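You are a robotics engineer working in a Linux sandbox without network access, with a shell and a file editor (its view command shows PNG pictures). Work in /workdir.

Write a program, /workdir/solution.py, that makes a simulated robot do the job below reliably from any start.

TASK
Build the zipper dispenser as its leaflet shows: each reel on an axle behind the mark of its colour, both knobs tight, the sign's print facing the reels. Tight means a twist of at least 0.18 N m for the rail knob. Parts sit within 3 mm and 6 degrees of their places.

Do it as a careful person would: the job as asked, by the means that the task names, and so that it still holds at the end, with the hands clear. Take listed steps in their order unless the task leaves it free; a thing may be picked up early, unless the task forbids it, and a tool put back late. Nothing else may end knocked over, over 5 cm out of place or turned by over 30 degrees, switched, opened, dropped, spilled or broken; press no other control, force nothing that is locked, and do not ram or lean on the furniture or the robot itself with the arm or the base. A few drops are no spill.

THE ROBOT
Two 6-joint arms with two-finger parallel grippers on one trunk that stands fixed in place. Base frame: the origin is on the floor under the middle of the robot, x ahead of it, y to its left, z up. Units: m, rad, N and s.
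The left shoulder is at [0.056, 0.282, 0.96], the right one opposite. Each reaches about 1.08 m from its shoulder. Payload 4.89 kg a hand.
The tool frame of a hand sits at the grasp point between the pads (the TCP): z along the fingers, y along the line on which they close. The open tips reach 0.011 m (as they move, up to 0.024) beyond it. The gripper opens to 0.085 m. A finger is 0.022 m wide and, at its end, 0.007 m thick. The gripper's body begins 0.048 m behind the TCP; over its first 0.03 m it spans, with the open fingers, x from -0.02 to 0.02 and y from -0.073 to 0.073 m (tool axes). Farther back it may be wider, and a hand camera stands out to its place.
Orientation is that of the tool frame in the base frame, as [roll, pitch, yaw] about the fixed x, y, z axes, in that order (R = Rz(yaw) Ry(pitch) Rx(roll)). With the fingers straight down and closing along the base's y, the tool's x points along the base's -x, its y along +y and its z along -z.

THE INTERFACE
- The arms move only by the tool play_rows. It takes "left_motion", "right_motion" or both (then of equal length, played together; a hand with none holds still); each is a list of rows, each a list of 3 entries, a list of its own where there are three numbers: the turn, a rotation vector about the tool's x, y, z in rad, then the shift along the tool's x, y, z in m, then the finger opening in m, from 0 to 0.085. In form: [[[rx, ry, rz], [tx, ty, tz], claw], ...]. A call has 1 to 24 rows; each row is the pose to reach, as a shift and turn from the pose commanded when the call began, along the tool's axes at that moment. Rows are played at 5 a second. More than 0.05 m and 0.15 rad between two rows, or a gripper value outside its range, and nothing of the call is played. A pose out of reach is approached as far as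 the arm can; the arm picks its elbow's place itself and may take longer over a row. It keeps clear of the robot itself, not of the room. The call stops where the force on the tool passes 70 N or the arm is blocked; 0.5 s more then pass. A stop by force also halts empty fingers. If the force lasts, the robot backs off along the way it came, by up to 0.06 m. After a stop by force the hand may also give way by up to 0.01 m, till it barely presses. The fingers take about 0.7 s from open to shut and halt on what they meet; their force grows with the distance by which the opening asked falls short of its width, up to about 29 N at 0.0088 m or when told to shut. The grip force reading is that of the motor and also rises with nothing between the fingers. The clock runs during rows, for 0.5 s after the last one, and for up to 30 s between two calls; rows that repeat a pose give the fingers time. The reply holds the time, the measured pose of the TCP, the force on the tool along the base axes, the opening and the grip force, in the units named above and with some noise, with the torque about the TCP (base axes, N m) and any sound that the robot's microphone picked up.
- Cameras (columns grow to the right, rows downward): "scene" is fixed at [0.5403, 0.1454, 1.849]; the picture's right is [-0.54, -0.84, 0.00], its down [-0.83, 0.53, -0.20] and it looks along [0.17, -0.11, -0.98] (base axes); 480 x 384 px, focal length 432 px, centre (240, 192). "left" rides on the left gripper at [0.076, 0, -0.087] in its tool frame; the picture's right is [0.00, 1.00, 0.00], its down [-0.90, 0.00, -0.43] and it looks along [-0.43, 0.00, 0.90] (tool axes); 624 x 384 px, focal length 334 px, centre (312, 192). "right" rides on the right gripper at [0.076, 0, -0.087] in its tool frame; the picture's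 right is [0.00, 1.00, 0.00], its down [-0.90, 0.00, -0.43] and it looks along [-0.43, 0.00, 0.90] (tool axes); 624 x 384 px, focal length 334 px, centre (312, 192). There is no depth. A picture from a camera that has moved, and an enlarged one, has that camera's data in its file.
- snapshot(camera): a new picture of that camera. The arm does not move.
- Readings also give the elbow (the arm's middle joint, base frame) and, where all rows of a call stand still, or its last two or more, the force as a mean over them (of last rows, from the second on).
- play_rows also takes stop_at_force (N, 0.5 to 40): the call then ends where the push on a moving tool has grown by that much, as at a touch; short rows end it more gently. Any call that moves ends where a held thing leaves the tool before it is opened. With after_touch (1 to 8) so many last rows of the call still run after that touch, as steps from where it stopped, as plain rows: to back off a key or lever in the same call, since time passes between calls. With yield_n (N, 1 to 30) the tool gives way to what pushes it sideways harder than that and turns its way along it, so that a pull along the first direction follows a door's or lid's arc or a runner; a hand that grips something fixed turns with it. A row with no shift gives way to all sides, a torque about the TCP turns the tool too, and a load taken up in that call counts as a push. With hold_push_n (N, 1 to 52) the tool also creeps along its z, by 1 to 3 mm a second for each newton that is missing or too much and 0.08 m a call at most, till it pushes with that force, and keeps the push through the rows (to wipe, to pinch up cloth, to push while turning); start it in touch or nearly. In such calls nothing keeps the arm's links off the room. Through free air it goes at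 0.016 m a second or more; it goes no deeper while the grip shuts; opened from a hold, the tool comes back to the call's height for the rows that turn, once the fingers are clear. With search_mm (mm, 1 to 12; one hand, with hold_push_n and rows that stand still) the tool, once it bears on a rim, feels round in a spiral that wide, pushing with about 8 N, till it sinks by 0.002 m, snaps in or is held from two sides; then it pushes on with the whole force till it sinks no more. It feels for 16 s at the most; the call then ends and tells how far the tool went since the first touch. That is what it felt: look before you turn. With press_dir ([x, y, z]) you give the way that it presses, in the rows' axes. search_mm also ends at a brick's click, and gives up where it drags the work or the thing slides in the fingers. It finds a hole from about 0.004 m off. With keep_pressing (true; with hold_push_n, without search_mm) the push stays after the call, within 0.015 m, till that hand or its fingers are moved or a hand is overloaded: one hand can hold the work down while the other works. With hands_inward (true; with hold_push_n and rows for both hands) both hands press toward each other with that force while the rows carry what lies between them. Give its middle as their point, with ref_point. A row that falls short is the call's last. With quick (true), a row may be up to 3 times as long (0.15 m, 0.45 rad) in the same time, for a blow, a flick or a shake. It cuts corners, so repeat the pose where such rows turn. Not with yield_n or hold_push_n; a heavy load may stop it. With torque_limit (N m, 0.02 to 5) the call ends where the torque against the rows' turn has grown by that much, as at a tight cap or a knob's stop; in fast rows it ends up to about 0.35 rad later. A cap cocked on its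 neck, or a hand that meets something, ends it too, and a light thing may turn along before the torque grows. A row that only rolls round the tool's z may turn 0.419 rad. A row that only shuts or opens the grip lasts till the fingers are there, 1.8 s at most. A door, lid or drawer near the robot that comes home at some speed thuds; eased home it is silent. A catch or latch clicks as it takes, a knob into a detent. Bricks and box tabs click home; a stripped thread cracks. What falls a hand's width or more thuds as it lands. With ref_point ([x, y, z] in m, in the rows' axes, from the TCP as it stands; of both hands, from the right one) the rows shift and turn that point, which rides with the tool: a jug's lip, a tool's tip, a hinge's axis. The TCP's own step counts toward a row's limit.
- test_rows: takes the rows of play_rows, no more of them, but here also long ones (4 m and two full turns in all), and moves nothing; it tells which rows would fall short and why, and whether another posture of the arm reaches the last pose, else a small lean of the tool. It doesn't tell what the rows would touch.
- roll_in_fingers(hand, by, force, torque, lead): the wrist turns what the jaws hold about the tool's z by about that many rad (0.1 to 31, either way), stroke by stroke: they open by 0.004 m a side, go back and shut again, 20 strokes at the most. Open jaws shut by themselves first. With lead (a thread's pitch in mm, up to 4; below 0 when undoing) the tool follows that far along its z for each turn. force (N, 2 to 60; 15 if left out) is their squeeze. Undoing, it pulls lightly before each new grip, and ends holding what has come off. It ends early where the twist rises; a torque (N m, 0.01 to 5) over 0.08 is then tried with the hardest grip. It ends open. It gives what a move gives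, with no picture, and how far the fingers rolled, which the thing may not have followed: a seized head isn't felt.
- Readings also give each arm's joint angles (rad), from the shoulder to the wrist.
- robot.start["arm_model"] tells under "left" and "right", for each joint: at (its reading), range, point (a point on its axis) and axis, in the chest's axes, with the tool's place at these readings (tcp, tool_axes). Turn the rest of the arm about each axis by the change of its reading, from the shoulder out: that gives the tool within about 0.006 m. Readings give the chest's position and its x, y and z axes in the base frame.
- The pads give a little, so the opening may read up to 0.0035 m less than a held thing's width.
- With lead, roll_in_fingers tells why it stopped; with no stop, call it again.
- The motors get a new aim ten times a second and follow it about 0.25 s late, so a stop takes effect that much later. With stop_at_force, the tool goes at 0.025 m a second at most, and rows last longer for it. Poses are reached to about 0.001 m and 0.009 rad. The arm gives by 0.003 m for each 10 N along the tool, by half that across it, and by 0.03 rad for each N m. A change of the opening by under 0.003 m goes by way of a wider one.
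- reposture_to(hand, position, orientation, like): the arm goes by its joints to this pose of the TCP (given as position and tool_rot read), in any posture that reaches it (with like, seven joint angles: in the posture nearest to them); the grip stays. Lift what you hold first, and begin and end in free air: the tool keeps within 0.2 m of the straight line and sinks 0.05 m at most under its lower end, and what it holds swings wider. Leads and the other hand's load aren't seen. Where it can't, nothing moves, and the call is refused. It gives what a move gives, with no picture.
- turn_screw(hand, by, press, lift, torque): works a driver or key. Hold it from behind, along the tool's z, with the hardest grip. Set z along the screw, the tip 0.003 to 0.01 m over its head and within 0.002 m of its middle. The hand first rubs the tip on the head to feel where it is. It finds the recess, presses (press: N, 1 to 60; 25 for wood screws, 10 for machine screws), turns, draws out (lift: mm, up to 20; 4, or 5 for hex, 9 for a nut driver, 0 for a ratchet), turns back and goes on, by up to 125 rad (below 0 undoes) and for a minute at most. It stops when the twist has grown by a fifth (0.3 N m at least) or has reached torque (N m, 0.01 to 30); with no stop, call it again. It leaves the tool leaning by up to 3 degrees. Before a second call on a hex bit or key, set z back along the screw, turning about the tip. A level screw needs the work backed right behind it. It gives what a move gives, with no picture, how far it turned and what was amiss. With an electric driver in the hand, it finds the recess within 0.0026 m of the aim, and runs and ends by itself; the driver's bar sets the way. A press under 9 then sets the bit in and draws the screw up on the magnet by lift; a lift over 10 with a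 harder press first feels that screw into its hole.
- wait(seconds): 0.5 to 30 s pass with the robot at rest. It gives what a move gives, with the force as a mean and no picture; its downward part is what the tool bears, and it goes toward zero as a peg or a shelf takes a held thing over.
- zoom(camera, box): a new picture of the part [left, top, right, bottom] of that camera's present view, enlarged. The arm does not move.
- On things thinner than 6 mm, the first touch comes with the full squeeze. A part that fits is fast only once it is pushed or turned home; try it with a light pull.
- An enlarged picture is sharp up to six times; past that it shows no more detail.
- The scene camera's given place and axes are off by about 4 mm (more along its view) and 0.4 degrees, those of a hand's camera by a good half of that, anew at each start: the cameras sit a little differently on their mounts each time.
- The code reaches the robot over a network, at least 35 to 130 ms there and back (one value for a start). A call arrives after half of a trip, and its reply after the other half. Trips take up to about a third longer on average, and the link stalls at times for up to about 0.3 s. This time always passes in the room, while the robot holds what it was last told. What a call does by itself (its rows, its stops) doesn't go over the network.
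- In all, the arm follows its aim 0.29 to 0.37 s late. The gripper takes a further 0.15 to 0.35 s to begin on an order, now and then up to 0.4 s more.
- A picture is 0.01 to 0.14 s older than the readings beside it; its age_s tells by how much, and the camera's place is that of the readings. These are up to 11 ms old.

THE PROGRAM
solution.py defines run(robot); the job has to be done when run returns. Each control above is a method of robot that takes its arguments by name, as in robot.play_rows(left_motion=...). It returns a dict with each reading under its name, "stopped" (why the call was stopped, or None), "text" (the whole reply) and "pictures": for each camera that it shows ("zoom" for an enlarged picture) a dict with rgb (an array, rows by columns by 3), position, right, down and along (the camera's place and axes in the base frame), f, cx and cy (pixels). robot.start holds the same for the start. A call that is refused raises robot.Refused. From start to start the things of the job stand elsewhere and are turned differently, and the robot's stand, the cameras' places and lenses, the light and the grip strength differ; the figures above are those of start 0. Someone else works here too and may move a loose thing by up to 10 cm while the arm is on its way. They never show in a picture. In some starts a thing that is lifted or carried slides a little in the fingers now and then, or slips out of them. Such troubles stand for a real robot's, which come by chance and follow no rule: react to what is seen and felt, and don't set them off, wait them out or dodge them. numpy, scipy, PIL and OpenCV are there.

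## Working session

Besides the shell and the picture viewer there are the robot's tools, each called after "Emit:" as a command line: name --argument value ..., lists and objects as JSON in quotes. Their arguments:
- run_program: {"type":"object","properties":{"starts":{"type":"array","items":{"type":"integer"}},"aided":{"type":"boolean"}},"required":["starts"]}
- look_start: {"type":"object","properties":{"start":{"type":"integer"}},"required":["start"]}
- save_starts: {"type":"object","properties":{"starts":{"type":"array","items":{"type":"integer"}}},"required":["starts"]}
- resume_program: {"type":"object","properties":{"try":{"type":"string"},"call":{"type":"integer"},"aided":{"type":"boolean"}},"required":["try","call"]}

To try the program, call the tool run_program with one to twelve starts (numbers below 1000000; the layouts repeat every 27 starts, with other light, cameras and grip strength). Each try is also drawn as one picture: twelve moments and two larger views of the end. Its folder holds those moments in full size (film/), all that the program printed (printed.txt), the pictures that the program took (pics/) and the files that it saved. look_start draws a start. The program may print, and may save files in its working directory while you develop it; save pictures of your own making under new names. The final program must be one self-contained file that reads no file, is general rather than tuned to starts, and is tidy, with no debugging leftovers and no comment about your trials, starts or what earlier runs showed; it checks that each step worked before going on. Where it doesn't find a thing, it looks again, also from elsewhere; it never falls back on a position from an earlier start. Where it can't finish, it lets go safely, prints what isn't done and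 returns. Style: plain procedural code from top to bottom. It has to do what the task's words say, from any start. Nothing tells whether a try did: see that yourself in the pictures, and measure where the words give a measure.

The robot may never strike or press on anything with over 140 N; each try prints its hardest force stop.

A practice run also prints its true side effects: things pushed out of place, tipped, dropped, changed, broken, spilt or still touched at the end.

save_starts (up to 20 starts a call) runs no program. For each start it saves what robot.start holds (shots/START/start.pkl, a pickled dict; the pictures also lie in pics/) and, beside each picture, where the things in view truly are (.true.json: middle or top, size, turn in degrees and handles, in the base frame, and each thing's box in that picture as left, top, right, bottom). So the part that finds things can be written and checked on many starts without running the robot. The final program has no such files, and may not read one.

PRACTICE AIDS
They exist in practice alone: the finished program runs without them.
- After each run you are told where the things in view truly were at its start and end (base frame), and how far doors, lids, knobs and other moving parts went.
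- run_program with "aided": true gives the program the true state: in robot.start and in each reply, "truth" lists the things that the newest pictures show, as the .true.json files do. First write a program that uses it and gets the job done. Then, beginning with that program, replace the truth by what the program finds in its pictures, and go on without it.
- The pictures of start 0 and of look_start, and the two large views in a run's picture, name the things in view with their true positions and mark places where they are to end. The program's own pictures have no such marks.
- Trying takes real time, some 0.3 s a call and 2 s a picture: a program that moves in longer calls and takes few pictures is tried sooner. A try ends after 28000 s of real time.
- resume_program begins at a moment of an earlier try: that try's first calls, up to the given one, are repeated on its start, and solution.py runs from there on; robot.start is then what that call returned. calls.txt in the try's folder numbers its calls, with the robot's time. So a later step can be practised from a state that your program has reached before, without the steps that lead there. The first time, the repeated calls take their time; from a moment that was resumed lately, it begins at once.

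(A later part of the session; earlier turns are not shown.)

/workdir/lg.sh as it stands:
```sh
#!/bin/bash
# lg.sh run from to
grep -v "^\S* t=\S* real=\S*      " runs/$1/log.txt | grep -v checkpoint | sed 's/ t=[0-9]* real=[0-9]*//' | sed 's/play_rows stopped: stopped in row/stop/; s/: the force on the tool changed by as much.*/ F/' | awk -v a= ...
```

```bash
cd /workdir; cat dev/vt.py; echo ------; cat dev/tail_log.py; echo ------; cat dev/ed.py; echo -----; cat dev/inject.py; ls runs/027_start16 | head -30; ls runs/027_start16/*.pkl
```

```text
import sys,pickle,time,glob,os
os.environ['OMP_NUM_THREADS']='1'
for f in sorted(glob.glob('/workdir/src/p*.py')): exec(compile(open(f).read(),f,'exec'))
from PIL import Image
np.set_printoptions(precision=2,suppress=True,linewidth=200)
def save(ims,cols=1,name='/tmp/a.png'):
    w=max(i.shape[1] for i in ims);h=max(i.shape[0] for i in ims)
    M=np.zeros((h*((len(ims)+cols-1)//cols),w*cols,3),np.uint8)
    for k,i in enumerate(ims):
        if i.ndim==2: i=np.dstack([i]*3)
        M[(k//cols)*h:(k//cols)*h+i.shape[0],(k%cols)*w:(k%cols)*w+i.shape[1]]=i
    Image.fromarray(M).save(name)
def hcol(H):
    im=cv2.applyColorMap(np.clip((np.nan_to_num(H,nan=0.72)-0.72)*1750,0,255).astype(np.uint8),cv2.COLORMAP_TURBO)[::-1,::-1,::-1].copy()
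    return im
def ccol(C): return np.clip(C*220,0,255).astype(np.uint8)[::-1,::-1].copy()
def reset():
    STATE.clear();STATE.update(mount={c:np.eye(4) for c in HANDS+('scene',)},white={c:np.full(3,200.) for c in HANDS+('scene',)})
def draw(view,parts,others=(),k=1):
    im=cv2.resize(view['rgb'],None,fx=k,fy=k,interpolation=cv2.INTER_CUBIC)
    for part in parts:
        pts,miss,_,pix,found=match_edges(part,view,1.2*MM,others)
        ok=(found>0.3)&(np.abs(miss)<np.hypot(0.7*pix,0.35*MM))
        for p,o in zip((project(view,pts)+0.5)*k-0.5,ok): cv2.circle(im,tuple(int(round(x*16)) for x in p),16,(0,255,0) if o else (255,0,0),-1,cv2.LINE_AA,4)
    return im
exec(open('/workdir/dev/tail_common.py').read())
import json
def load_view(run,n,hand,width):
    zs=[int(l.split()[0]) for l in open(f'/workdir/runs/{run}/calls.txt') if l.split()[-1]=='zoom']
    fs=sorted(glob.glob(f'/workdir/runs/{run}/pics/*_zoom.json'),key=lambda f:int(os.path.basename(f).split('_')[0]));assert len(fs)==len(zs),(len(fs),len(zs))
    f=fs[np.searchsorted(zs,n)]
    d=json.load(open(f));d['rgb']=np.array(Image.open(f[:-4]+'png').convert('RGB'))
    v=make_view(d,hand);T=v['given']@inv(CAMERA)
    v['blockers']=moved(T,finger_solids(width));v['opening']=width
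    return v,T
def set_tool(hand,T,width):
    STATE['readings'].update({hand+'_position':T[:3,3],hand+'_tool_rot':Rotation.from_matrix(T[:3,:3]).as_euler('xyz'),hand+'_grip_width':width})
------
DEV['dir']=os.getcwd();DEV['logfile']=open('log.txt','a')
def wrap(name,after):
    f=globals()[name]
    def g(*a,**k):
        t=time.process_time();r=f(*a,**k);after(r,time.process_time()-t,*a,**k);return r
    g.__name__=name;globals()[name]=g
def after_inspect(r,t,part):
    log('inspect',r,show(part),f'cpu {t:.1f}')
    overlay('inspect_'+part['kind'],DEV['views'][-3:] if not r else part['views'],[part],all_solids([part]))
wrap('inspect',after_inspect)
DEV['views']=[]
def after_picture(r,t,*a,**k): DEV['views']=DEV['views'][-3:]+[r]
wrap('picture',after_picture)
def after_refit(r,t,part,views,others,slack,axes=None,*a,**k):
    who=sys._getframe(2).f_code.co_name
    if who not in ('take_hold','is_seated','follow'): return
    axes=shift(middle_of(part)) if axes is None else axes
    d=inv(axes)@r['pose']@inv(part['pose'])@axes
    log(' refit',who,part['kind'],f"sup {r['support']:.2f}",'moved',(middle_of(r)-middle_of(part))@axes[:3,:3]*1000,np.degrees(turn_vector(d)),*[f"{v['camera'][0]} {v['support']:.2f} {(spot(v['correction'],middle_of(part))-middle_of(part))*1000}" for v in views if 'correction' in v])
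    anchor=sys._getframe(2).f_locals.get('anchor',STATE['base'] if who=='is_seated' else None)
    if len(views)<=4 and who!='follow': overlay(who+'_'+part['kind'],views,[r]+([anchor] if anchor else []),all_solids([p for p in STATE['parts'] if p is anchor or (p['kind']==part['kind'] and distance(p['pose'],part['pose'])<0.012)]))
wrap('refit',after_refit)
def after_fingers(r,t,hand,views,others,at,good):
    r,slipped=r
    f=sys._getframe(2);who=f.f_code.co_name;part=STATE['held'][hand]
    d=inv(at)@r['pose']@inv(part['grip']);q=inv(at)@r['pose']@inv(part['square grip'])
    log(' fingers',who,part['kind'],'SLIPPED' if slipped else '',f"n {r['shown']}",f"sup {r['support']:.2f} w {float(reading(hand,'grip_width'))*1000:.1f}",'moved',(middle_of(r)-middle_of(dict(part,pose=at@part['grip'])))@at[:3,:3]*1000,np.degrees(turn_vector(d)),'off square %.1f'%np.degrees(np.linalg.norm(turn_vector(q))),*[f"{v['camera'][0]} {v['support']:.2f} {(spot(v['correction'],middle_of(part))-middle_of(part))*1000}" for v in views if 'correction' in v],f'cpu {t:.0f}')
    anchor=f.f_locals.get('anchor')
    overlay(who+'_'+part['kind'],views,[r]+([anchor] if anchor else []),all_solids([part,anchor]) if anchor else others)
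wrap('find_in_fingers',after_fingers)
def after_lean(r,t,part,*a):
    if r and sys._getframe(2).f_code.co_name=='is_seated':
        b=max(r,key=lambda p:p['support']);log('  lean fit',f"sup {b['support']:.2f}",(middle_of(b)-middle_of(part))@part['pose'][:3,:3]*1000,np.degrees(turn_vector(inv(part['pose'])@b['pose'])))
wrap('rival_fits',after_lean)
def after_wiggle(r,t,hand,way): log('  wiggle',reading(hand,'ft_force'))
wrap('wiggle',after_wiggle)
def after_let(r,t,hand): log('  let go',hand)
wrap('let_go',after_let)
_take_hold=take_hold
def take_hold(part,plan):
    G=plan['from']@inv(plan['grip']);H=plan.get('to',plan['from'])@inv(plan['grip'])
    log('plan',plan['hand'],f"cost {plan.get('cost',0):.2f} w {plan['width']*1000:.0f}",'rest' if plan.get('rest') else '','z pick',G[:3,2]*100,'z place',H[:3,2]*100,'tcp in part',inv(plan['grip'])[:3,3]*1000,'to',plan.get('to',plan['from'])[:3,3]*1000,'skew %.0f'%np.degrees(offness(part,plan['from'])[1]))
    _take_hold(part,plan)
    log(' picked, width',reading(plan['hand'],'grip_width')*1000,'force',reading(plan['hand'],'ft_force'))
def after_survey(r,t):
    log('survey',len(STATE['map']['views']),f'cpu {t:.0f}')
    for p in STATE['parts']: log('    ',show(p),f"lik {p.get('likeness',0):.2f}")
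    for p in STATE['doubtful']:
        if p['support']>0.4: log('     ?',show(p),f"lik {p.get('likeness',0):.2f}")
    H=obstacles()[0]
    im=cv2.applyColorMap(np.clip((H-0.72)*1300,0,255).astype(np.uint8),cv2.COLORMAP_TURBO)[::-1,::-1]
    cv2.imwrite(f"map{DEV['calls']}.png",np.hstack([im,np.clip(STATE['map']['colours']*220,0,255).astype(np.uint8)[::-1,::-1,::-1]]))
wrap('survey',after_survey)
def after_push(r,t,hand,*a,**k): log('  push left %.1f'%(r*1000),reading(hand,'ft_force'),reading(hand,'moment')*1000)
wrap('push',after_push)
def after_axle_in(r,t,reel): log('  axle_in',r)
wrap('axle_in',after_axle_in)
def after_plan(r,t,part,*a): log(f'  plan_move cost {r["cost"]:.2f} cpu {t:.0f}')
wrap('plan_move',after_plan)
def after_claw(r,t,hand,o):
    if sys._getframe(2).f_code.co_name=='centre_axle': log('  pinch',o*1000,r*1000)
wrap('set_claw',after_claw)
def after_seated(r,t,part,views):
    if not r: log('  NOT SEATED',show(part))
wrap('is_seated',after_seated)
class Trouble(Exception):
    def __init__(s,m,part=None):
        super().__init__(m);s.part=part;log('TROUBLE',m)
def before(name):
    f=globals()[name]
    def g(*a):
        log('=====',name,a);checkpoint(name[4:] if a else name);return f(*a)
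    g.__name__=name;globals()[name]=g
for n in ('fit_upright','fit_rail','fit_knob','fit_reel','fit_sign','clear_hands'): before(n)
STEPS={(globals()[f.__name__],at):name for (f,at),name in STEPS.items()}
_run=run
def run(robot):
    import traceback
    try: _run(robot)
    except Exception: log(traceback.format_exc());print(traceback.format_exc()[-600:])
    log('END',len(STATE['placed']))
def resume_from(paths,skip=True):
    "makes run() go on from the checkpoint that suits the start"
    import glob
    def begin(robot):
        best=None
        for p in paths:
            p=glob.glob('/workdir/runs/'+p+'*.pkl')[0]
            r=Uk(open(p,'rb')).load()['readings']
            d=abs(r['t']-robot.start['t'])/100+sum(np.linalg.norm(np.subtract(r[h+'_position'],robot.start[h+'_position'])) for h in HANDS)
            if best is None or d<best[0]: best=(d,p)
        Uk.memo_.clear();restore(best[1],robot);log('resumed',best)
    globals()['begin']=begin
    for name in ('survey','clear_hands') if skip else ():
        def once(name=name,f=globals()[name]): globals()[name]=f
        globals()[name]=once
def after_wander(r,t,hand,*a): log('  wander',hand,None if r is None else len(r),f'margin {a[-1]*1000:.0f} cpu {t:.1f}')
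wrap('wander',after_wander)
def after_drag(r,t,part): log('  dragged',show(part))
wrap('drag_clear',after_drag)
def after_print(r,t,sign): log('  print',show(sign))
wrap('print_forward',after_print)
------
class F:
    def __init__(s,name): s.name='/workdir/src/'+name; s.t=open(s.name).read()
    def rep(s,a,b):
        assert s.t.count(a)==1,(a,s.t.count(a)); s.t=s.t.replace(a,b); s.save()
    def fn(s,name,text):
        "replace a whole top-level function"
        a=s.t.index('def '+name+'('); b=s.t.find('\n\n\n',a); b=len(s.t) if b<0 else b
        s.t=s.t[:a]+text.strip('\n')+(s.t[b:] or '\n'); s.save()
    def save(s): open(s.name,'w').write(s.t)
p1,p2,p3,p4,p5,p6=[F(n) for n in ('p1_shapes.py','p2_vision.py','p3_motion.py','p4_survey.py','p5_grasp.py','p6_task.py')]
-----
# practice only: lets a carried part fall, to exercise the recovery
DROPS={}
_play=play
def play(hand,poses,**options):
    part=STATE['held'].get(hand)
    f=sys._getframe(1);names=[]
    while f: names.append(f.f_code.co_name);f=f.f_back
    if part and names[0]=='travel' and 'insert' in names and len(poses)>8 and DROPS.get(part['kind']):
        key=(part['kind'],len(STATE['placed']))
        if key not in DEV.setdefault('dropped',set()):
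            DEV['dropped'].add(key);share=DROPS[part['kind']].pop(0)
            if share is not None:
                _play(hand,poses[:max(2,int(share*len(poses)))],**options)
                log('DROP',show(part))
                set_claw(hand,part['width']+0.012);call('wait',seconds=1.5);set_claw(hand,0)
                return 'the held thing left the tool'
    return _play(hand,poses,**options)
def truth_log(kind):
    for t in DEV.get('truth',[]):
        if kind in str(t.get('name','')): log('   truth',str(t)[:260])
def after_aside(r,t,hand,*a): log('  put aside',hand)
wrap('put_aside',after_aside)
def after_stand(r,t,reel,mark): log('  stood up',show(reel))
wrap('stand_up',after_stand)
calls.txt
ck_1075_reel.pkl
ck_1136_clear_hands.pkl
ck_1157_reel.pkl
ck_1172_clear_hands.pkl
ck_1180_reel.pkl
ck_1229_reel.pkl
ck_1254_clear_hands.pkl
ck_1263_reel.pkl
ck_1334_clear_hands.pkl
ck_1338_clear_hands.pkl
ck_1536_reel.pkl
ck_1542_clear_hands.pkl
ck_1544_clear_hands.pkl
ck_1754_reel.pkl
ck_1760_clear_hands.pkl
ck_1762_clear_hands.pkl
ck_241_upright.pkl
ck_277_upright.pkl
ck_320_upright.pkl
ck_364_upright.pkl
ck_402_upright.pkl
ck_43_clear_hands.pkl
ck_464_rail.pkl
ck_517_knob.pkl
ck_588_knob.pkl
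ck_648_reel.pkl
ck_724_clear_hands.pkl
ck_732_reel.pkl
ck_851_clear_hands.pkl
runs/027_start16/ck_1075_reel.pkl
runs/027_start16/ck_1136_clear_hands.pkl
runs/027_start16/ck_1157_reel.pkl
runs/027_start16/ck_1172_clear_hands.pkl
runs/027_start16/ck_1180_reel.pkl
runs/027_start16/ck_1229_reel.pkl
runs/027_start16/ck_1254_clear_hands.pkl
runs/027_start16/ck_1263_reel.pkl
runs/027_start16/ck_1334_clear_hands.pkl
runs/027_start16/ck_1338_clear_hands.pkl
runs/027_start16/ck_1536_reel.pkl
runs/027_start16/ck_1542_clear_hands.pkl
runs/027_start16/ck_1544_clear_hands.pkl
runs/027_start16/ck_1754_reel.pkl
runs/027_start16/ck_1760_clear_hands.pkl
runs/027_start16/ck_1762_clear_hands.pkl
runs/027_start16/ck_241_upright.pkl
runs/027_start16/ck_277_upright.pkl
runs/027_start16/ck_320_upright.pkl
runs/027_start16/ck_364_upright.pkl
runs/027_start16/ck_402_upright.pkl
runs/027_start16/ck_43_clear_hands.pkl
runs/027_start16/ck_464_rail.pkl
runs/027_start16/ck_517_knob.pkl
runs/027_start16/ck_588_knob.pkl
runs/027_start16/ck_648_reel.pkl
runs/027_start16/ck_724_clear_hands.pkl
runs/027_start16/ck_732_reel.pkl
runs/027_start16/ck_851_clear_hands.pkl
runs/027_start16/ck_859_reel.pkl
runs/027_start16/ck_875_clear_hands.pkl
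runs/027_start16/v1075_107.pkl
runs/027_start16/v1075_108.pkl
runs/027_start16/v1075_109.pkl
runs/027_start16/v1075_110.pkl
runs/027_start16/v1075_111.pkl
runs/027_start16/v1075_112.pkl
runs/027_start16/v1075_113.pkl
runs/027_start16/v1075_114.pkl
runs/027_start16/v1075_115.pkl
runs/027_start16/v1075_116.pkl
runs/027_start16/v1075_117.pkl
runs/027_start16/v1075_118.pkl
runs/027_start16/v1075_119.pkl
runs/027_start16/v1075_120.pkl
runs/027_start16/v1075_121.pkl
runs/027_start16/v1075_122.pkl
runs/027_start16/v1075_123.pkl
runs/027_start16/v1075_124.pkl
runs/027_start16/v1075_125.pkl
runs/027_start16/v1075_126.pkl
runs/027_start16/v1075_127.pkl
runs/027_start16/v1075_128.pkl
runs/027_start16/v1075_129.pkl
runs/027_start16/v1075_130.pkl
runs/027_start16/v1075_131.pkl
runs/027_start16/v1075_132.pkl
runs/027_start16/v1075_133.pkl
runs/027_start16/v1075_134.pkl
runs/027_start16/v1075_135.pkl
runs/027_start16/v1075_136.pkl
runs/027_start16/v1075_137.pkl
runs/027_start16/v1075_138.pkl
runs/027_start16/v1075_139.pkl
runs/027_start16/v1075_140.pkl
runs/027_start16/v1075_141.pkl
runs/027_start16/v1075_142.pkl
runs/027_start16/v1075_143.pkl
runs/027_start16/v1075_144.pkl
runs/027_start16/v1075_145.pkl
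runs/027_start16/v1075_146.pkl
runs/027_start16/v1075_147.pkl
runs/027_start16/v1075_148.pkl
runs/027_start16/v1075_149.pkl
runs/027_start16/v1075_150.pkl
runs/027_start16/v1075_151.pkl
runs/027_start16/v1075_152.pkl
runs/027_start16/v1075_153.pkl
runs/027_start16/v1075_154.pkl
runs/027_start16/v1075_155.pkl
runs/027_start16/v1075_156.pkl
runs/027_start16/v1075_157.pkl
runs/027_start16/v1075_158.pkl
runs/027_start16/v1075_159.pkl
runs/027_start16/v1075_160.pkl
runs/027_start16/v1075_161.pkl
runs/027_start16/v1075_162.pkl
runs/027_start16/v1075_163.pkl
runs/027_start16/v1075_164.pkl
runs/027_start16/v1075_165.pkl
runs/027_start16/v1075_166.pkl
runs/027_start16/v1075_167.pkl
runs/027_start16/v1075_168.pkl
runs/027_start16/v1075_169.pkl
runs/027_start16/v1075_170.pkl
runs/027_start16/v1136_171.pkl
runs/027_start16/v1136_172.pkl
runs/027_start16/v1157_173.pkl
runs/027_start16/v1157_174.pkl
runs/027_start16/v1172_175.pkl
runs/027_start16/v1172_176.pkl
runs/027_start16/v1180_177.pkl
runs/027_start16/v1180_178.pkl
runs/027_start16/v1229_179.pkl
runs/027_start16/v1229_180.pkl
runs/027_start16/v1254_181.pkl
runs/027_start16/v1254_182.pkl
runs/027_start16/v1254_183.pkl
runs/027_start16/v1254_184.pkl
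runs/027_start16/v1263_185.pkl
runs/027_start16/v1263_186.pkl
runs/027_start16/v1334_187.pkl
runs/027_start16/v1334_188.pkl
runs/027_start16/v1536_189.pkl
runs/027_start16/v1536_190.pkl
runs/027_start16/v1536_191.pkl
runs/027_start16/v1536_192.pkl
runs/027_start16/v1536_193.pkl
runs/027_start16/v1536_194.pkl
runs/027_start16/v1536_195.pkl
runs/027_start16/v1536_196.pkl
runs/027_start16/v1536_197.pkl
runs/027_start16/v1536_198.pkl
runs/027_start16/v1536_199.pkl
runs/027_start16/v1536_200.pkl
runs/027_start16/v1536_201.pkl
runs/027_start16/v1536_202.pkl
runs/027_start16/v1536_203.pkl
runs/027_start16/v1536_204.pkl
runs/027_start16/v1536_205.pkl
runs/027_start16/v1536_206.pkl
runs/027_start16/v1536_207.pkl
runs/027_start16/v1536_208.pkl
runs/027_start16/v1536_209.pkl
runs/027_start16/v1536_210.pkl
runs/027_start16/v1536_211.pkl
runs/027_start16/v1536_212.pkl
runs/027_start16/v1536_213.pkl
runs/027_start16/v1536_214.pkl
runs/027_start16/v1536_215.pkl
runs/027_start16/v1536_216.pkl
runs/027_start16/v1536_217.pkl
runs/027_start16/v1536_218.pkl
runs/027_start16/v1536_219.pkl
runs/027_start16/v1536_220.pkl
runs/027_start16/v1536_221.pkl
runs/027_start16/v1536_222.pkl
runs/027_start16/v1536_223.pkl
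runs/027_start16/v1536_224.pkl
runs/027_start16/v1536_225.pkl
runs/027_start16/v1536_226.pkl
runs/027_start16/v1536_227.pkl
runs/027_start16/v1536_228.pkl
runs/027_start16/v1536_229.pkl
runs/027_start16/v1536_230.pkl
runs/027_start16/v1536_231.pkl
runs/027_start16/v1536_232.pkl
runs/027_start16/v1536_233.pkl
runs/027_start16/v1536_234.pkl
runs/027_start16/v1536_235.pkl
runs/027_start16/v1536_236.pkl
runs/027_start16/v1536_237.pkl
runs/027_start16/v1536_238.pkl
runs/027_start16/v1536_239.pkl
runs/027_start16/v1536_240.pkl
runs/027_start16/v1536_241.pkl
runs/027_start16/v1536_242.pkl
runs/027_start16/v1536_243.pkl
runs/027_start16/v1536_244.pkl
runs/027_start16/v1536_245.pkl
runs/027_start16/v1536_246.pkl
runs/027_start16/v1536_247.pkl
runs/027_start16/v1536_248.pkl
runs/027_start16/v1536_249.pkl
runs/027_start16/v1536_250.pkl
runs/027_start16/v1536_251.pkl
runs/027_start16/v1536_252.pkl
runs/027_start16/v1542_253.pkl
runs/027_start16/v1542_254.pkl
runs/027_start16/v1754_255.pkl
runs/027_start16/v1754_256.pkl
runs/027_start16/v1754_257.pkl
runs/027_start16/v1754_258.pkl
runs/027_start16/v1754_259.pkl
runs/027_start16/v1754_260.pkl
runs/027_start16/v1754_261.pkl
runs/027_start16/v1754_262.pkl
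runs/027_start16/v1754_263.pkl
runs/027_start16/v1754_264.pkl
runs/027_start16/v1754_265.pkl
runs/027_start16/v1754_266.pkl
runs/027_start16/v1754_267.pkl
runs/027_start16/v1754_268.pkl
runs/027_start16/v1754_269.pkl
runs/027_start16/v1754_270.pkl
runs/027_start16/v1754_271.pkl
runs/027_start16/v1754_272.pkl
runs/027_start16/v1754_273.pkl
runs/027_start16/v1754_274.pkl
runs/027_start16/v1754_275.pkl
runs/027_start16/v1754_276.pkl
runs/027_start16/v1754_277.pkl
runs/027_start16/v1754_278.pkl
runs/027_start16/v1754_279.pkl
runs/027_start16/v1754_280.pkl
runs/027_start16/v1754_281.pkl
runs/027_start16/v1754_282.pkl
runs/027_start16/v1754_283.pkl
runs/027_start16/v1754_284.pkl
runs/027_start16/v1754_285.pkl
runs/027_start16/v1754_286.pkl
runs/027_start16/v1754_287.pkl
runs/027_start16/v1754_288.pkl
runs/027_start16/v1754_289.pkl
runs/027_start16/v1754_290.pkl
runs/027_start16/v1754_291.pkl
runs/027_start16/v1754_292.pkl
runs/027_start16/v1754_293.pkl
runs/027_start16/v1754_294.pkl
runs/027_start16/v1754_295.pkl
runs/027_start16/v1754_296.pkl
runs/027_start16/v1754_297.pkl
runs/027_start16/v1754_298.pkl
runs/027_start16/v1754_299.pkl
runs/027_start16/v1754_300.pkl
runs/027_start16/v1754_301.pkl
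runs/027_start16/v1754_302.pkl
runs/027_start16/v1754_303.pkl
runs/027_start16/v1754_304.pkl
runs/027_start16/v1754_305.pkl
runs/027_start16/v1754_306.pkl
runs/027_start16/v1754_307.pkl
runs/027_start16/v1754_308.pkl
runs/027_start16/v1754_309.pkl
runs/027_start16/v1754_310.pkl
runs/027_start16/v1754_311.pkl
runs/027_start16/v1754_312.pkl
runs/027_start16/v1754_313.pkl
runs/027_start16/v1754_314.pkl
runs/027_start16/v1754_315.pkl
runs/027_start16/v1754_316.pkl
runs/027_start16/v1754_317.pkl
runs/027_start16/v1754_318.pkl
runs/027_start16/v1754_319.pkl
runs/027_start16/v1754_320.pkl
runs/027_start16/v1760_321.pkl
runs/027_start16/v1760_322.pkl
runs/027_start16/v241_16.pkl
runs/027_start16/v241_17.pkl
runs/027_start16/v241_18.pkl
runs/027_start16/v241_19.pkl
runs/027_start16/v241_20.pkl
runs/027_start16/v241_21.pkl
runs/027_start16/v241_22.pkl
runs/027_start16/v241_23.pkl
runs/027_start16/v241_24.pkl
runs/027_start16/v241_25.pkl
runs/027_start16/v241_26.pkl
runs/027_start16/v241_27.pkl
runs/027_start16/v241_28.pkl
runs/027_start16/v241_29.pkl
runs/027_start16/v241_30.pkl
runs/027_start16/v241_31.pkl
runs/027_start16/v241_32.pkl
runs/027_start16/v241_33.pkl
runs/027_start16/v241_34.pkl
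runs/027_start16/v241_35.pkl
runs/027_start16/v241_36.pkl
runs/027_start16/v241_37.pkl
runs/027_start16/v241_38.pkl
runs/027_start16/v241_39.pkl
runs/027_start16/v241_40.pkl
runs/027_start16/v241_41.pkl
runs/027_start16/v241_42.pkl
runs/027_start16/v241_43.pkl
runs/027_start16/v241_44.pkl
runs/027_start16/v241_45.pkl
runs/027_start16/v241_46.pkl
runs/027_start16/v241_47.pkl
runs/027_start16/v241_48.pkl
runs/027_start16/v241_49.pkl
runs/027_start16/v241_50.pkl
runs/027_start16/v241_51.pkl
runs/027_start16/v241_52.pkl
runs/027_start16/v241_53.pkl
runs/027_start16/v241_54.pkl
runs/027_start16/v241_55.pkl
runs/027_start16/v241_56.pkl
runs/027_start16/v241_57.pkl
runs/027_start16/v241_58.pkl
runs/027_start16/v241_59.pkl
runs/027_start16/v241_60.pkl
runs/027_start16/v241_61.pkl
runs/027_start16/v241_62.pkl
runs/027_start16/v241_63.pkl
runs/027_start16/v241_64.pkl
runs/027_start16/v241_65.pkl
runs/027_start16/v241_66.pkl
runs/027_start16/v241_67.pkl
runs/027_start16/v241_68.pkl
runs/027_start16/v241_69.pkl
runs/027_start16/v241_70.pkl
runs/027_start16/v241_71.pkl
runs/027_start16/v241_72.pkl
runs/027_start16/v241_73.pkl
runs/027_start16/v241_74.pkl
runs/027_start16/v241_75.pkl
runs/027_start16/v241_76.pkl
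runs/027_start16/v241_77.pkl
runs/027_start16/v241_78.pkl
runs/027_start16/v241_79.pkl
runs/027_start16/v277_80.pkl
runs/027_start16/v277_81.pkl
runs/027_start16/v320_82.pkl
runs/027_start16/v320_83.pkl
runs/027_start16/v364_84.pkl
runs/027_start16/v364_85.pkl
runs/027_start16/v402_86.pkl
runs/027_start16/v402_87.pkl
runs/027_start16/v43_1.pkl
runs/027_start16/v43_10.pkl
runs/027_start16/v43_11.pkl
runs/027_start16/v43_12.pkl
runs/027_start16/v43_13.pkl
runs/027_start16/v43_14.pkl
runs/027_start16/v43_15.pkl
runs/027_start16/v43_2.pkl
runs/027_start16/v43_3.pkl
runs/027_start16/v43_4.pkl
runs/027_start16/v43_5.pkl
runs/027_start16/v43_6.pkl
runs/027_start16/v43_7.pkl
runs/027_start16/v43_8.pkl
runs/027_start16/v43_9.pkl
runs/027_start16/v464_88.pkl
runs/027_start16/v464_89.pkl
runs/027_start16/v517_90.pkl
runs/027_start16/v517_91.pkl
runs/027_start16/v588_92.pkl
runs/027_start16/v588_93.pkl
runs/027_start16/v648_94.pkl
runs/027_start16/v648_95.pkl
runs/027_start16/v724_96.pkl
runs/027_start16/v724_97.pkl
runs/027_start16/v724_98.pkl
runs/027_start16/v732_100.pkl
runs/027_start16/v732_99.pkl
runs/027_start16/v851_101.pkl
runs/027_start16/v851_102.pkl
runs/027_start16/v859_103.pkl
runs/027_start16/v859_104.pkl
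runs/027_start16/v875_105.pkl
runs/027_start16/v875_106.pkl
```

```bash
cd /workdir; cat dev/tail_common.py; ./lg.sh 027_start16 640 1345 170 | grep -v "refit\|wander\|plan_move\|let go" | head -120
```

```text
# ======================= development only
import pickle, time, os, sys
np.set_printoptions(precision=1,suppress=True,linewidth=200)
DEV={'calls':0,'t0':time.time(),'n':0}
_call=call
def call(name,**kw):
    DEV['calls']+=1
    r=_call(name,**kw)
    if r.get('stopped'): log(f"    {name} stopped:",r['stopped'][:110])
    if 'truth' in r: DEV['truth']=r['truth']
    for line in r.get('text','').split('\n'):
        if line.startswith(('sound','heard')) or 'microphone' in line: log('    SOUND',line[:150])
    return r
def log(*a): print(f"[{DEV['calls']} t={STATE['readings'].get('t',0):.0f} real={time.time()-DEV['t0']:.0f}]",*a,flush=True,file=DEV.get('logfile',sys.stdout))
class Pk(pickle.Pickler):
    def persistent_id(self,o):
        if isinstance(o,dict) and 'tones' in o:
            if 'file' not in o:
                DEV['n']+=1;o['file']=f"{DEV['dir']}/v{DEV['calls']}_{DEV['n']}.pkl"
                pickle.dump({k:v for k,v in o.items() if k!='tones'},open(os.path.basename(o['file']),'wb'))
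            return o['file']
        if o is STATE.get('robot'): return 'robot'
        if callable(o) and getattr(o,'__name__','').startswith('fit_'): return 'fn:'+o.__name__
class Uk(pickle.Unpickler):
    memo_={}
    def persistent_load(self,f):
        if f=='robot': return None
        if f.startswith('fn:'): return globals()[f[3:]]
        if f not in self.memo_:
            v=pickle.load(open(f,'rb'));v['tones']=tones_of(v['rgb']);v.setdefault('slack',0.0006);self.memo_[f]=v
        return self.memo_[f]
def checkpoint(tag):
    with open(f"ck_{DEV['calls']}_{tag}.pkl",'wb') as f: Pk(f).dump(STATE)
    log('checkpoint',tag)
def restore(path,robot=None):
    STATE.clear();STATE.update(Uk(open(path,'rb')).load());STATE['robot']=robot
    DEV['calls']=int(os.path.basename(path).split('_')[1])
    if 'placed' not in STATE:
        STATE['placed']={};STATE['threaded']=False;STATE['hues']=dict(zip(MARKS,STATE['hues']))
        for p in STATE['parts']:
            if p.get('placed'):
                p['seat']=inv(STATE['base']['pose'])@p['pose']
                k=min([k for k in STEPS if k[0].__name__=='fit_'+p['kind']],key=lambda k:abs(k[1][1]*MM-p['seat'][1,3]));STATE['placed'][k]=p
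    STATE.setdefault('tried grasps',[]);STATE.setdefault('cradles',{})
    if not isinstance(STATE['threaded'],set): STATE['threaded']=set(MARKS[:1]) if STATE['threaded'] else set()
    for p in STATE['held'].values(): p.setdefault('square grip',p['grip'])
    if robot is not None: STATE['readings'].update(robot.start)
def show(part): 
    T=part['pose'];return f"{part['kind']} {middle_of(part)*1000} tilt {np.degrees(np.arccos(np.clip(T[2,2],-1,1))):.1f} yaw {np.degrees(np.arctan2(T[1,0],T[0,0])):.1f} sup {part.get('support',0):.2f}"
def overlay(name,views,parts,others=()):
    ims=[]
    for view in views:
        im=view['rgb'].copy()
        for part in parts:
            if len(parts)==1 and len(views)>1 and 'correction' not in view: parts=[part]=[fit(part,[dict(view,slack=1e-5)],1.5*MM,others,(0.0006,)*3+(1e-4,)*3)]
            pts,miss,_,pix,found=match_edges(part,view,1.2*MM,list(others)+[s for p in parts if p is not part for s in solids_of(p)])
            ok=(found>0.3)&(np.abs(miss)<np.hypot(0.7*pix,0.35*MM))
            for p,o in zip(project(view,pts),ok): cv2.circle(im,tuple(int(round(x*16)) for x in p),22,(0,255,0) if o else (255,0,0),-1,cv2.LINE_AA,4)
        ims.append(im)
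    cv2.imwrite(f"o{DEV['calls']:04d}_{name}.jpg",np.hstack(ims)[...,::-1])
[640]     stop 3 (left hand): it sank and bears again, or is held from two sides; the commanded pose is now th
[644]     roll_in_fingers stopped: the twist at the wrist rose to the torque asked for
[648] ===== fit_reel ((-42, 84, 0),)
[656] inspect True reel [745.1 295.7 790.4] tilt 90.3 yaw 0.1 sup 0.75 cpu 1.1
[664] inspect True axle [ 647.9 -232.5  766.5] tilt 90.0 yaw -0.1 sup 0.74 cpu 1.0
[664] plan left cost 1.00 w 12  z pick [  0.1 -17.3 -98.5] z place [  0.  -16.9 -98.6] tcp in part [ -0.  -18.8  32.3] to [745.1 295.7 790.4] skew 0
[674]  picked, width 11.9 force [-3.8  0.4  0.1]
[676]  fingers check_grip axle SLIPPED n 52 sup 0.61 w 11.9 moved [-0.9  0.3  6.2] [ -0.5 -19.7   0.1] off square 19.6 cpu 1
[683]  fingers check_grip axle SLIPPED n 153 sup 0.82 w 11.9 moved [0.5 0.4 0.7] [-0.3  0.5  1.7] off square 1.7 cpu 1
[690]  fingers check_grip axle  n 52 sup 0.56 w 11.9 moved [-0.2  0.1 -0.2] [-0.  -0.2  0. ] off square 1.7 cpu 0
[697]  fingers take_aim axle  n 97 sup 0.68 w 11.9 moved [-0.6  0.1  1.2] [-0.  -0.2  0.1] off square 1.7 l 0.67 [-0.  -1.1  0.1] r 0.86 [ 0.1 -0.4  0. ] cpu 1
[701]     stop 5 (left hand) F
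[701]   push left 8.7 [-1.   1.1 -1.5] [40.  0. 10.]
[715] inspect True reel [745.4 297.  792.2] tilt 90.0 yaw 0.3 sup 0.66 cpu 8.6
[715]   axle_in -0.015094501222371048
[722]   pinch 45.0 46.199999999999996
[723]   pinch 85.0 85.3
[724] TROUBLE the axle isn't felt in the reel
[724] ===== clear_hands ()
[732] inspect True reel [746.1 296.1 792. ] tilt 89.9 yaw -0.1 sup 0.66 cpu 3.7
[732] ===== fit_reel ((-42, 84, 0),)
[738] inspect True reel [744.8 297.1 791.6] tilt 89.8 yaw 0.5 sup 0.71 cpu 0.8
[738]   axle_in None
[748] inspect True axle [ 647.4 -142.5  765.7] tilt 90.2 yaw -0.0 sup 0.85 cpu 1.1
[748] plan left cost 1.44 w 12  z pick [ -0.   17.7 -98.4] z place [  0.1 -17.7 -98.4] tcp in part [ -0.  -18.8  32.3] to [744.8 297.1 791.6] skew 0
[758]  picked, width 11.799999999999999 force [-1.2  0.6  0.3]
[760]  fingers check_grip axle  n 50 sup 0.73 w 11.8 moved [-0.9 -0.1 -0. ] [-0.   0.1  0.1] off square 0.2 cpu 0
[764]  fingers check_grip axle SLIPPED n 48 sup 0.56 w 11.8 moved [-4.5 -1.6  5.9] [ 0.   2.7 -0.3] off square 2.8 cpu 1
[770]  fingers check_grip axle SLIPPED n 137 sup 0.65 w 11.8 moved [-3.3  0.2 -2.8] [-0.1  7.7 -0. ] off square 7.7 cpu 2
[775]  fingers check_grip axle SLIPPED n 49 sup 0.54 w 11.8 moved [-8.  -1.1 21.8] [ -0.  -25.3   0.1] off square 17.5 cpu 1
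[781]  fingers check_grip axle SLIPPED n 143 sup 0.66 w 11.8 moved [ 3.9 -1.6 -2.8] [0.  8.2 0.2] off square 16.0 cpu 2
[786]  fingers check_grip axle  n 51 sup 0.67 w 11.8 moved [-1.5 -0.1 -0.5] [0.  0.2 0.1] off square 16.3 cpu 0
[793]  fingers take_aim axle SLIPPED n 68 sup 0.71 w 11.8 moved [ 2.8  0.1 -3.1] [-0.   9.2 -0. ] off square 25.3 l 0.85 [-0.3  1.2  1.2] r 0.62 [ 0.3 -1.4  0.3] cpu 0
[796]  fingers check_grip axle SLIPPED n 39 sup 0.73 w 11.8 moved [-1.7 -0.1 -3.1] [ 0.1 -0.1  0.5] off square 25.2 cpu 0
[802]  fingers check_grip axle SLIPPED n 133 sup 0.60 w 11.8 moved [-3.  -0.1 -1.2] [0.  3.3 0.1] off square 28.6 cpu 2
[812]  fingers take_aim axle  n 47 sup 0.59 w 11.8 moved [-0.2  0.   0.4] [ 0.  -0.2  0. ] off square 28.5 l 0.73 [-0.9  1.1  1.1] r 0.42 [0. 0. 0.] cpu 1
[815]     stop 22 (left hand) F
[815]   push left 13.6 [ 0.1  0.5 -0.4] [40. 10. 40.]
[820]  fingers take_aim axle  n 49 sup 0.59 w 11.8 moved [ 0.2 -0.   0.1] [ 0.  -0.1  0. ] off square 28.4 l 0.67 [-0.9 -0.1  0.5] r 0.75 [ 0.1  0.3 -0.5] cpu 1
[823]     stop 22 (left hand) F
[823]   push left 17.1 [ 0.4  0.6 -1.5] [40.  0.  0.]
[828]  fingers take_aim axle  n 50 sup 0.63 w 11.8 moved [-0.5 -0.1 -0.1] [-0.   0.1 -0. ] off square 28.5 l 0.69 [ 0.2 -1.2  0.8] r 0.80 [ 0.3 -0.5  0.4] cpu 1
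[832]     stop 4 (left hand) F
[832]   push left 11.3 [ 0.2 -0.5 -1.6] [ 10. -10.   0.]
[843] inspect True reel [744.5 297.3 791.4] tilt 90.1 yaw 0.4 sup 0.66 cpu 4.3
[843]   axle_in -0.012249773768356675
[849]   pinch 45.0 46.1
[850]   pinch 85.0 85.5
[851] TROUBLE the axle isn't felt in the reel
[851] ===== clear_hands ()
[859] inspect True reel [744.5 296.3 791.8] tilt 90.1 yaw -0.3 sup 0.66 cpu 4.0
[859] ===== fit_reel ((-42, 84, 0),)
[865] inspect True reel [743.4 297.1 790.6] tilt 89.8 yaw 0.4 sup 0.70 cpu 2.6
[865]   axle_in None
[875] inspect False axle [1070.6  274.7  905.8] tilt 89.8 yaw -0.1 sup 0.51 cpu 5.0
[875] TROUBLE the axle isn't where it was
[875] ===== clear_hands ()
[1075] survey 64 cpu 133
[1075] ===== fit_reel ((-42, 84, 0),)
[1081] inspect True reel [745.  295.2 789.5] tilt 90.2 yaw 0.1 sup 0.72 cpu 0.8
[1081]   axle_in -0.013392521616300446
[1087]   pinch 45.0 46.6
[1088]   pinch 85.0 85.1
[1089] plan left cost 0.42 w 26  z pick [   0.     0.4 -100. ] z place [  -0.    0. -100.] tcp in part [47.5 -0.   0. ] to [814.8 157.2 820.4] skew 0
[1096]  picked, width 26.1 force [-1.   1.1  0.9]
[1098]  fingers check_grip reel  n 120 sup 0.78 w 26.1 moved [-0.1 -1.  -0.3] [-0.6 -0.   0.1] off square 0.4 cpu 0
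[1101]  fingers check_grip reel  n 113 sup 0.71 w 26.1 moved [ 0.1 -0.7  0.1] [-0.5 -0.   0.1] off square 0.4 cpu 0
[1108]  fingers take_aim reel  n 296 sup 0.80 w 26.1 moved [ 0.2 -0.8 -0.6] [-0.6 -0.   0.2] off square 0.5 l 0.76 [-2.5  1.5  0.4] r 0.69 [ 0.3 -0.5  0.8] cpu 0
[1111]     stop 11 (left hand) F
[1111]   push left 18.8 [ 0.9 -0.8  0.9] [ 10. -20.  10.]
[1116]  fingers take_aim reel  n 292 sup 0.80 w 26.1 moved [-0.1 -0.1 -0.4] [-0.3 -0.  -0. ] off square 0.7 l 0.78 [-2.5  1.6  0.3] r 0.66 [ 0.3 -0.4  0.7] cpu 0
[1119]     stop 10 (left hand) F
[1119]   push left 19.0 [-0.2  0.   0.9] [20. 20.  0.]
[1124]  fingers take_aim reel  n 291 sup 0.81 w 26.1 moved [-0.3  0.   0.2] [-0.1 -0.  -0.1] off square 0.7 l 0.80 [-2.6  1.4  0.5] r 0.71 [ 0.5 -0.2  0.6] cpu 0
[1127]     stop 10 (left hand) F
[1127]   push left 19.1 [-0.1 -0.5  1.1] [30. 20. 10.]
[1132]  fingers take_aim reel  n 292 sup 0.83 w 26.1 moved [ 0.4  0.1 -0.4] [0. 0. 0.] off square 0.7 l 0.81 [-2.4  1.3  0.3] r 0.68 [ 0.3 -0.5  0.8] cpu 0
[1135]     stop 10 (left hand) F
[1135]   push left 19.6 [ 0.3 -0.1  0.5] [ 20. -30. -20.]
[1136] TROUBLE the reel doesn't go in
[1136] ===== clear_hands ()
[1139]  fingers check_grip reel  n 121 sup 0.84 w 26.1 moved [-0.8 -0.2  0.6] [-0. -0.  0.] off square 0.8 cpu 0
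[1142]     stop 21 (left hand) F
[1142]   push left 18.6 [0.1 0.5 0.4] [-10. -30.  30.]
[1143]   wiggle [ 0.   0.7 -1.4]
[1144]     stop 15 (left hand) F
[1144]   push left 3.9 [ 0.5  1.5 -1. ] [ 60.  50. -50.]
[1146]   put aside left
[1157] inspect True reel [746.3 296.6 792. ] tilt 89.9 yaw -179.9 sup 0.67 cpu 3.3
[1157] ===== fit_reel ((-42, 84, 0),)
[1163] inspect True reel [745.2 297.6 790.4] tilt 90.4 yaw 179.7 sup 0.73 cpu 0.8
[1163]   axle_in 0.012625378316060754
[1170]   pinch 45.0 46.4
[1171]   pinch 85.0 85.2
[1172] TROUBLE the axle isn't felt in the reel
[1172] ===== clear_hands ()
[1180] inspect True reel [746.3 296.2 792.2] tilt 90.0 yaw 179.8 sup 0.69 cpu 3.4
[1180] ===== fit_reel ((-42, 84, 0),)
[1186] inspect True reel [745.2 297.6 790.2] tilt 90.1 yaw 179.9 sup 0.70 cpu 0.8
[1186]   axle_in 0.010220922301750368
[1193]   pinch 45.0 48.2
[1194]   pinch 82.44184460350074 82.60000000000001
[1195] plan left cost 0.61 w 26  z pick [ 49.7  -0.1 -86.8] z place [  -0.    0. -100.] tcp in part [47.5 -0.   0. ] to [814.8 157.2 820.4] skew 0
[1202]  picked, width 26.200000000000003 force [0.5 2.2 0.6]
[1204]  fingers check_grip reel  n 115 sup 0.77 w 26.2 moved [-0.9 -0.5  0.4] [-0.3 -0.   0.2] off square 0.2 cpu 0
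[1207]  fingers check_grip reel  n 115 sup 0.72 w 26.2 moved [-0.7 -0.6  0.5] [-0.3 -0.   0.2] off square 0.2 cpu 0
[1214]  fingers take_aim reel  n 292 sup 0.81 w 26.2 moved [-1.1 -0.9 -0.5] [-0.3 -0.   0.3] off square 0.3 l 0.81 [-2.4  1.5  0.4] r 0.69 [ 0.1 -0.6  0.4] cpu 0
[1217]     stop 11 (left hand) F
[1217]   push left 19.1 [0.1 0.5 0.2] [ 20. -20. -10.]
[1222]  fingers take_aim reel  n 288 sup 0.80 w 26.2 moved [-0.  -0.1  0.1] [-0.1 -0.   0.1] off square 0.4 l 0.82 [-2.4  1.6  0.6] r 0.73 [ 0.2 -0.4  0.3] cpu 0
[1225]     stop 22 (left hand) F
[1225]   push left -0.9 [ 0.1 -0.3 -0.7] [ 60. -20.   0.]
[1229] ===== fit_reel ((-42, 28, 0),)
[1238] inspect True reel [864.1 416.2 791.1] tilt 90.1 yaw 0.1 sup 0.76 cpu 0.9
[1244] inspect True axle [652.9 316.  768.7] tilt 88.5 yaw -0.9 sup 0.79 cpu 0.8
[1244] plan left cost 1.52 w 12  z pick [  4.1  -2.6 -99.9] z place [  -0.     0.2 -100. ] tcp in part [  0.  -22.1  29. ] to [864.1 416.2 791.1] skew 0
[1254] TROUBLE the fingers missed the axle
[1254] ===== clear_hands ()
[1263] inspect True axle [652.7 318.6 770.4] tilt 90.2 yaw 0.1 sup 0.68 cpu 2.0
[1263] ===== fit_reel ((-42, 28, 0),)
```

```bash
cd /workdir; ls runs/027_start10/o12[4-7]* runs/027_start16/o12[3-7]* runs/027_start16/o07[0-4]* ; ./lg.sh 027_start10 1240 1300 200 | grep -v "wander\|plan_move\|let go"; ./lg.sh 027_start16 1240 1345 200 | grep -v "wander\|plan_move\|let go"; sed -n '/^def tip_reach/,/^$/p;/^def finger_solids/,/^$/p' src/p1_shapes.py; grep -n "axle\|AXLE" src/p1_shapes.py
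```

```text
runs/027_start10/o1241_is_seated_reel.jpg
runs/027_start10/o1250_inspect_reel.jpg
runs/027_start10/o1256_inspect_axle.jpg
runs/027_start10/o1260_take_hold_axle.jpg
runs/027_start10/o1273_inspect_axle.jpg
runs/027_start10/o1279_inspect_reel.jpg
runs/027_start16/o0715_inspect_reel.jpg
runs/027_start16/o0732_inspect_reel.jpg
runs/027_start16/o0738_inspect_reel.jpg
runs/027_start16/o0748_inspect_axle.jpg
runs/027_start16/o1238_inspect_reel.jpg
runs/027_start16/o1244_inspect_axle.jpg
runs/027_start16/o1249_take_hold_axle.jpg
runs/027_start16/o1263_inspect_axle.jpg
runs/027_start16/o1270_inspect_reel.jpg
runs/027_start16/o1276_inspect_axle.jpg
[1241]  refit follow base sup 0.84 moved [ 0.4  0.6 -0. ] [ 0.  -0.  -0.1]
[1241]  refit is_seated reel sup 0.88 moved [-0.9 -0.2 -0.4] [ 0.1 -0.  -0. ] l 0.86 [-0.2 -0.6 -0.1] r 0.80 [-0.5 -0.7  0.4]
[1241] ===== fit_reel ((-42, -28, 0),)
[1250] inspect True reel [744.2 418.4 791.3] tilt 89.9 yaw -0.0 sup 0.90 cpu 1.0
[1256] inspect True axle [651.5 411.  767. ] tilt 89.7 yaw 0.1 sup 0.88 cpu 0.8
[1256] plan left cost 0.99 w 12  z pick [  0.   16.9 -98.6] z place [  0.   17.2 -98.5] tcp in part [ -0.  -18.8  32.3] to [744.2 418.4 791.3] skew 0
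[1260]  refit take_hold axle sup 0.79 moved [ 0.2  0.8 -0.2] [ 0.  -0.  -0.1]
[1265] TROUBLE the fingers missed the axle
[1265] ===== clear_hands ()
[1273] inspect True axle [651.5 411.2 767.2] tilt 90.0 yaw -179.9 sup 0.72 cpu 1.6
[1273] ===== fit_reel ((-42, -28, 0),)
[1279] inspect True reel [744.  418.2 791.3] tilt 90.1 yaw -0.0 sup 0.89 cpu 0.8
[1279]   axle_in None
[1287] inspect True axle [ 646.7 -232.3  766.1] tilt 90.0 yaw -0.1 sup 0.86 cpu 1.0
[1287] plan left cost 1.01 w 12  z pick [ -0.  -17.4 -98.5] z place [  0.   17.5 -98.5] tcp in part [ -0.  -18.8  32.3] to [744.  418.2 791.3] skew 0
[1294]  refit take_hold axle sup 0.81 moved [-1.  -0.1  0.2] [0. 0. 0.]
[1297]  picked, width 12.200000000000001 force [ 0.1 -0.9 -0.5]
[1299]  fingers check_grip axle  n 48 sup 0.72 w 12.2 moved [-0.4 -0.3 -0.2] [-0.   0.1  0.1] off square 0.3 cpu 0
[1244] inspect True axle [652.9 316.  768.7] tilt 88.5 yaw -0.9 sup 0.79 cpu 0.8
[1244] plan left cost 1.52 w 12  z pick [  4.1  -2.6 -99.9] z place [  -0.     0.2 -100. ] tcp in part [  0.  -22.1  29. ] to [864.1 416.2 791.1] skew 0
[1249]  refit take_hold axle sup 0.70 moved [1.5 0.8 0.2] [ 0.  -0.  -0.3]
[1254] TROUBLE the fingers missed the axle
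[1254] ===== clear_hands ()
[1263] inspect True axle [652.7 318.6 770.4] tilt 90.2 yaw 0.1 sup 0.68 cpu 2.0
[1263] ===== fit_reel ((-42, 28, 0),)
[1270] inspect True reel [863.1 416.5 791.8] tilt 90.1 yaw 0.0 sup 0.75 cpu 0.8
[1270]   axle_in None
[1276] inspect True axle [652.5 316.3 767.8] tilt 90.7 yaw -0.9 sup 0.72 cpu 1.5
[1276] plan left cost 1.54 w 12  z pick [-13.4  -1.3 -99.1] z place [  -0.     0.1 -100. ] tcp in part [  0.  -22.1  29. ] to [863.1 416.5 791.8] skew 0
[1280]  refit take_hold axle sup 0.76 moved [-0.5  0.9 -0.3] [0. 0. 0.]
[1283]  picked, width 11.6 force [ 0.4 -1.  -0.1]
[1285]  fingers check_grip axle  n 49 sup 0.62 w 11.6 moved [-0.9 -0.   0.2] [-0.   0.2 -0.1] off square 0.4 cpu 0
[1289]  fingers check_grip axle  n 40 sup 0.61 w 11.6 moved [ 0.9 -0.7  0.7] [ 0.   0.2 -0.1] off square 0.4 cpu 0
[1296]  refit follow reel sup 0.77 moved [-0.4  1.2 -0. ] [-0. -0.  0.]
[1296]  fingers take_aim axle SLIPPED n 62 sup 0.70 w 11.6 moved [ 1.6 -1.   1. ] [ 0.  -0.6 -0.1] off square 0.4 l 0.79 [-1.  -1.8  0.7] r 0.87 [ 1.2 -0.6  1.3] cpu 1
[1300]   push left 0.8 [ 0.6  0.1 -0.8] [-20. -20. -50.]
[1312] inspect True reel [863.7 416.  791.6] tilt 90.0 yaw 0.1 sup 0.73 cpu 0.9
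[1312]   axle_in -0.0034466205914971404
[1318]   pinch 45.0 49.2
[1319]   pinch 68.89324118299427 69.4
[1320] plan left cost 0.43 w 26  z pick [  -0.   -0. -100.] z place [  -0.    0. -100.] tcp in part [47.5 -0.   0. ] to [814.5 101.2 820.4] skew 0
[1324]  refit take_hold reel sup 0.87 moved [ 0.8 -0.8 -0.9] [ 0.2  0.  -0. ]
[1327]  picked, width 25.9 force [-0.5  0.4  0.5]
[1329]  fingers check_grip reel  n 121 sup 0.76 w 25.9 moved [-0.4 -1.   0.3] [-0.6  0.   0.2] off square 0.9 cpu 0
[1331] DROP reel [854.  351.4 874.1] tilt 89.7 yaw -55.9 sup 0.73
[1334] TROUBLE the left arm stopped on its way: the held thing left the tool
[1334] ===== clear_hands ()
[1334] TROUBLE the reel isn't in the fingers
[1338] ===== clear_hands ()
def tip_reach(opening):
    """How far the finger tips reach beyond the TCP."""
    return np.sqrt(0.0571 ** 2 - (0.0376 - (WIDEST - opening) / 2) ** 2) - 0.032

def finger_solids(opening):
    w, t = opening / 2 / MM, tip_reach(opening) / MM
    corner = [np.interp(w, (0, 13, 25, 43), v) for v in ((55, 59, 63, 63), (-62, -68, -74, -85))]
    solids = []
    for s in (1, -1):
        inner, outer = (s * (w + 7.5), t - 44), (s * (w + 26), t - 50)
        middle = (s * (0.6 * (w + 7.5) + 5.2), 0.6 * (t - 44) - 31)
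        solids += [box((-11, 11), (s * w, s * (w + 7)), (t - 38, t)),
                   box((-8, 8), (s * (w + 6), s * (w + 13)), (t - 40, t - 6)),
                   link(inner, outer, 14, 6.5), link(outer, (s * corner[0], corner[1]), 14, 6.5),
                   link(inner, middle, 14, 6), link(middle, (s * 13, -77), 19.5, 6)]
    return solids

1:"""Builds the zipper dispenser: uprights, rail, knobs, reels on axles, sign.
213:BASE_HEIGHT, STUD_HEIGHT, RAIL_HEIGHT, AXLE_HEIGHT, SLOT_DEPTH = 22, 24, 14, 50, 14
214:AXLE_LENGTH, KNOB_TORQUE = 49 * MM, 0.28
253:    "axle": {
```

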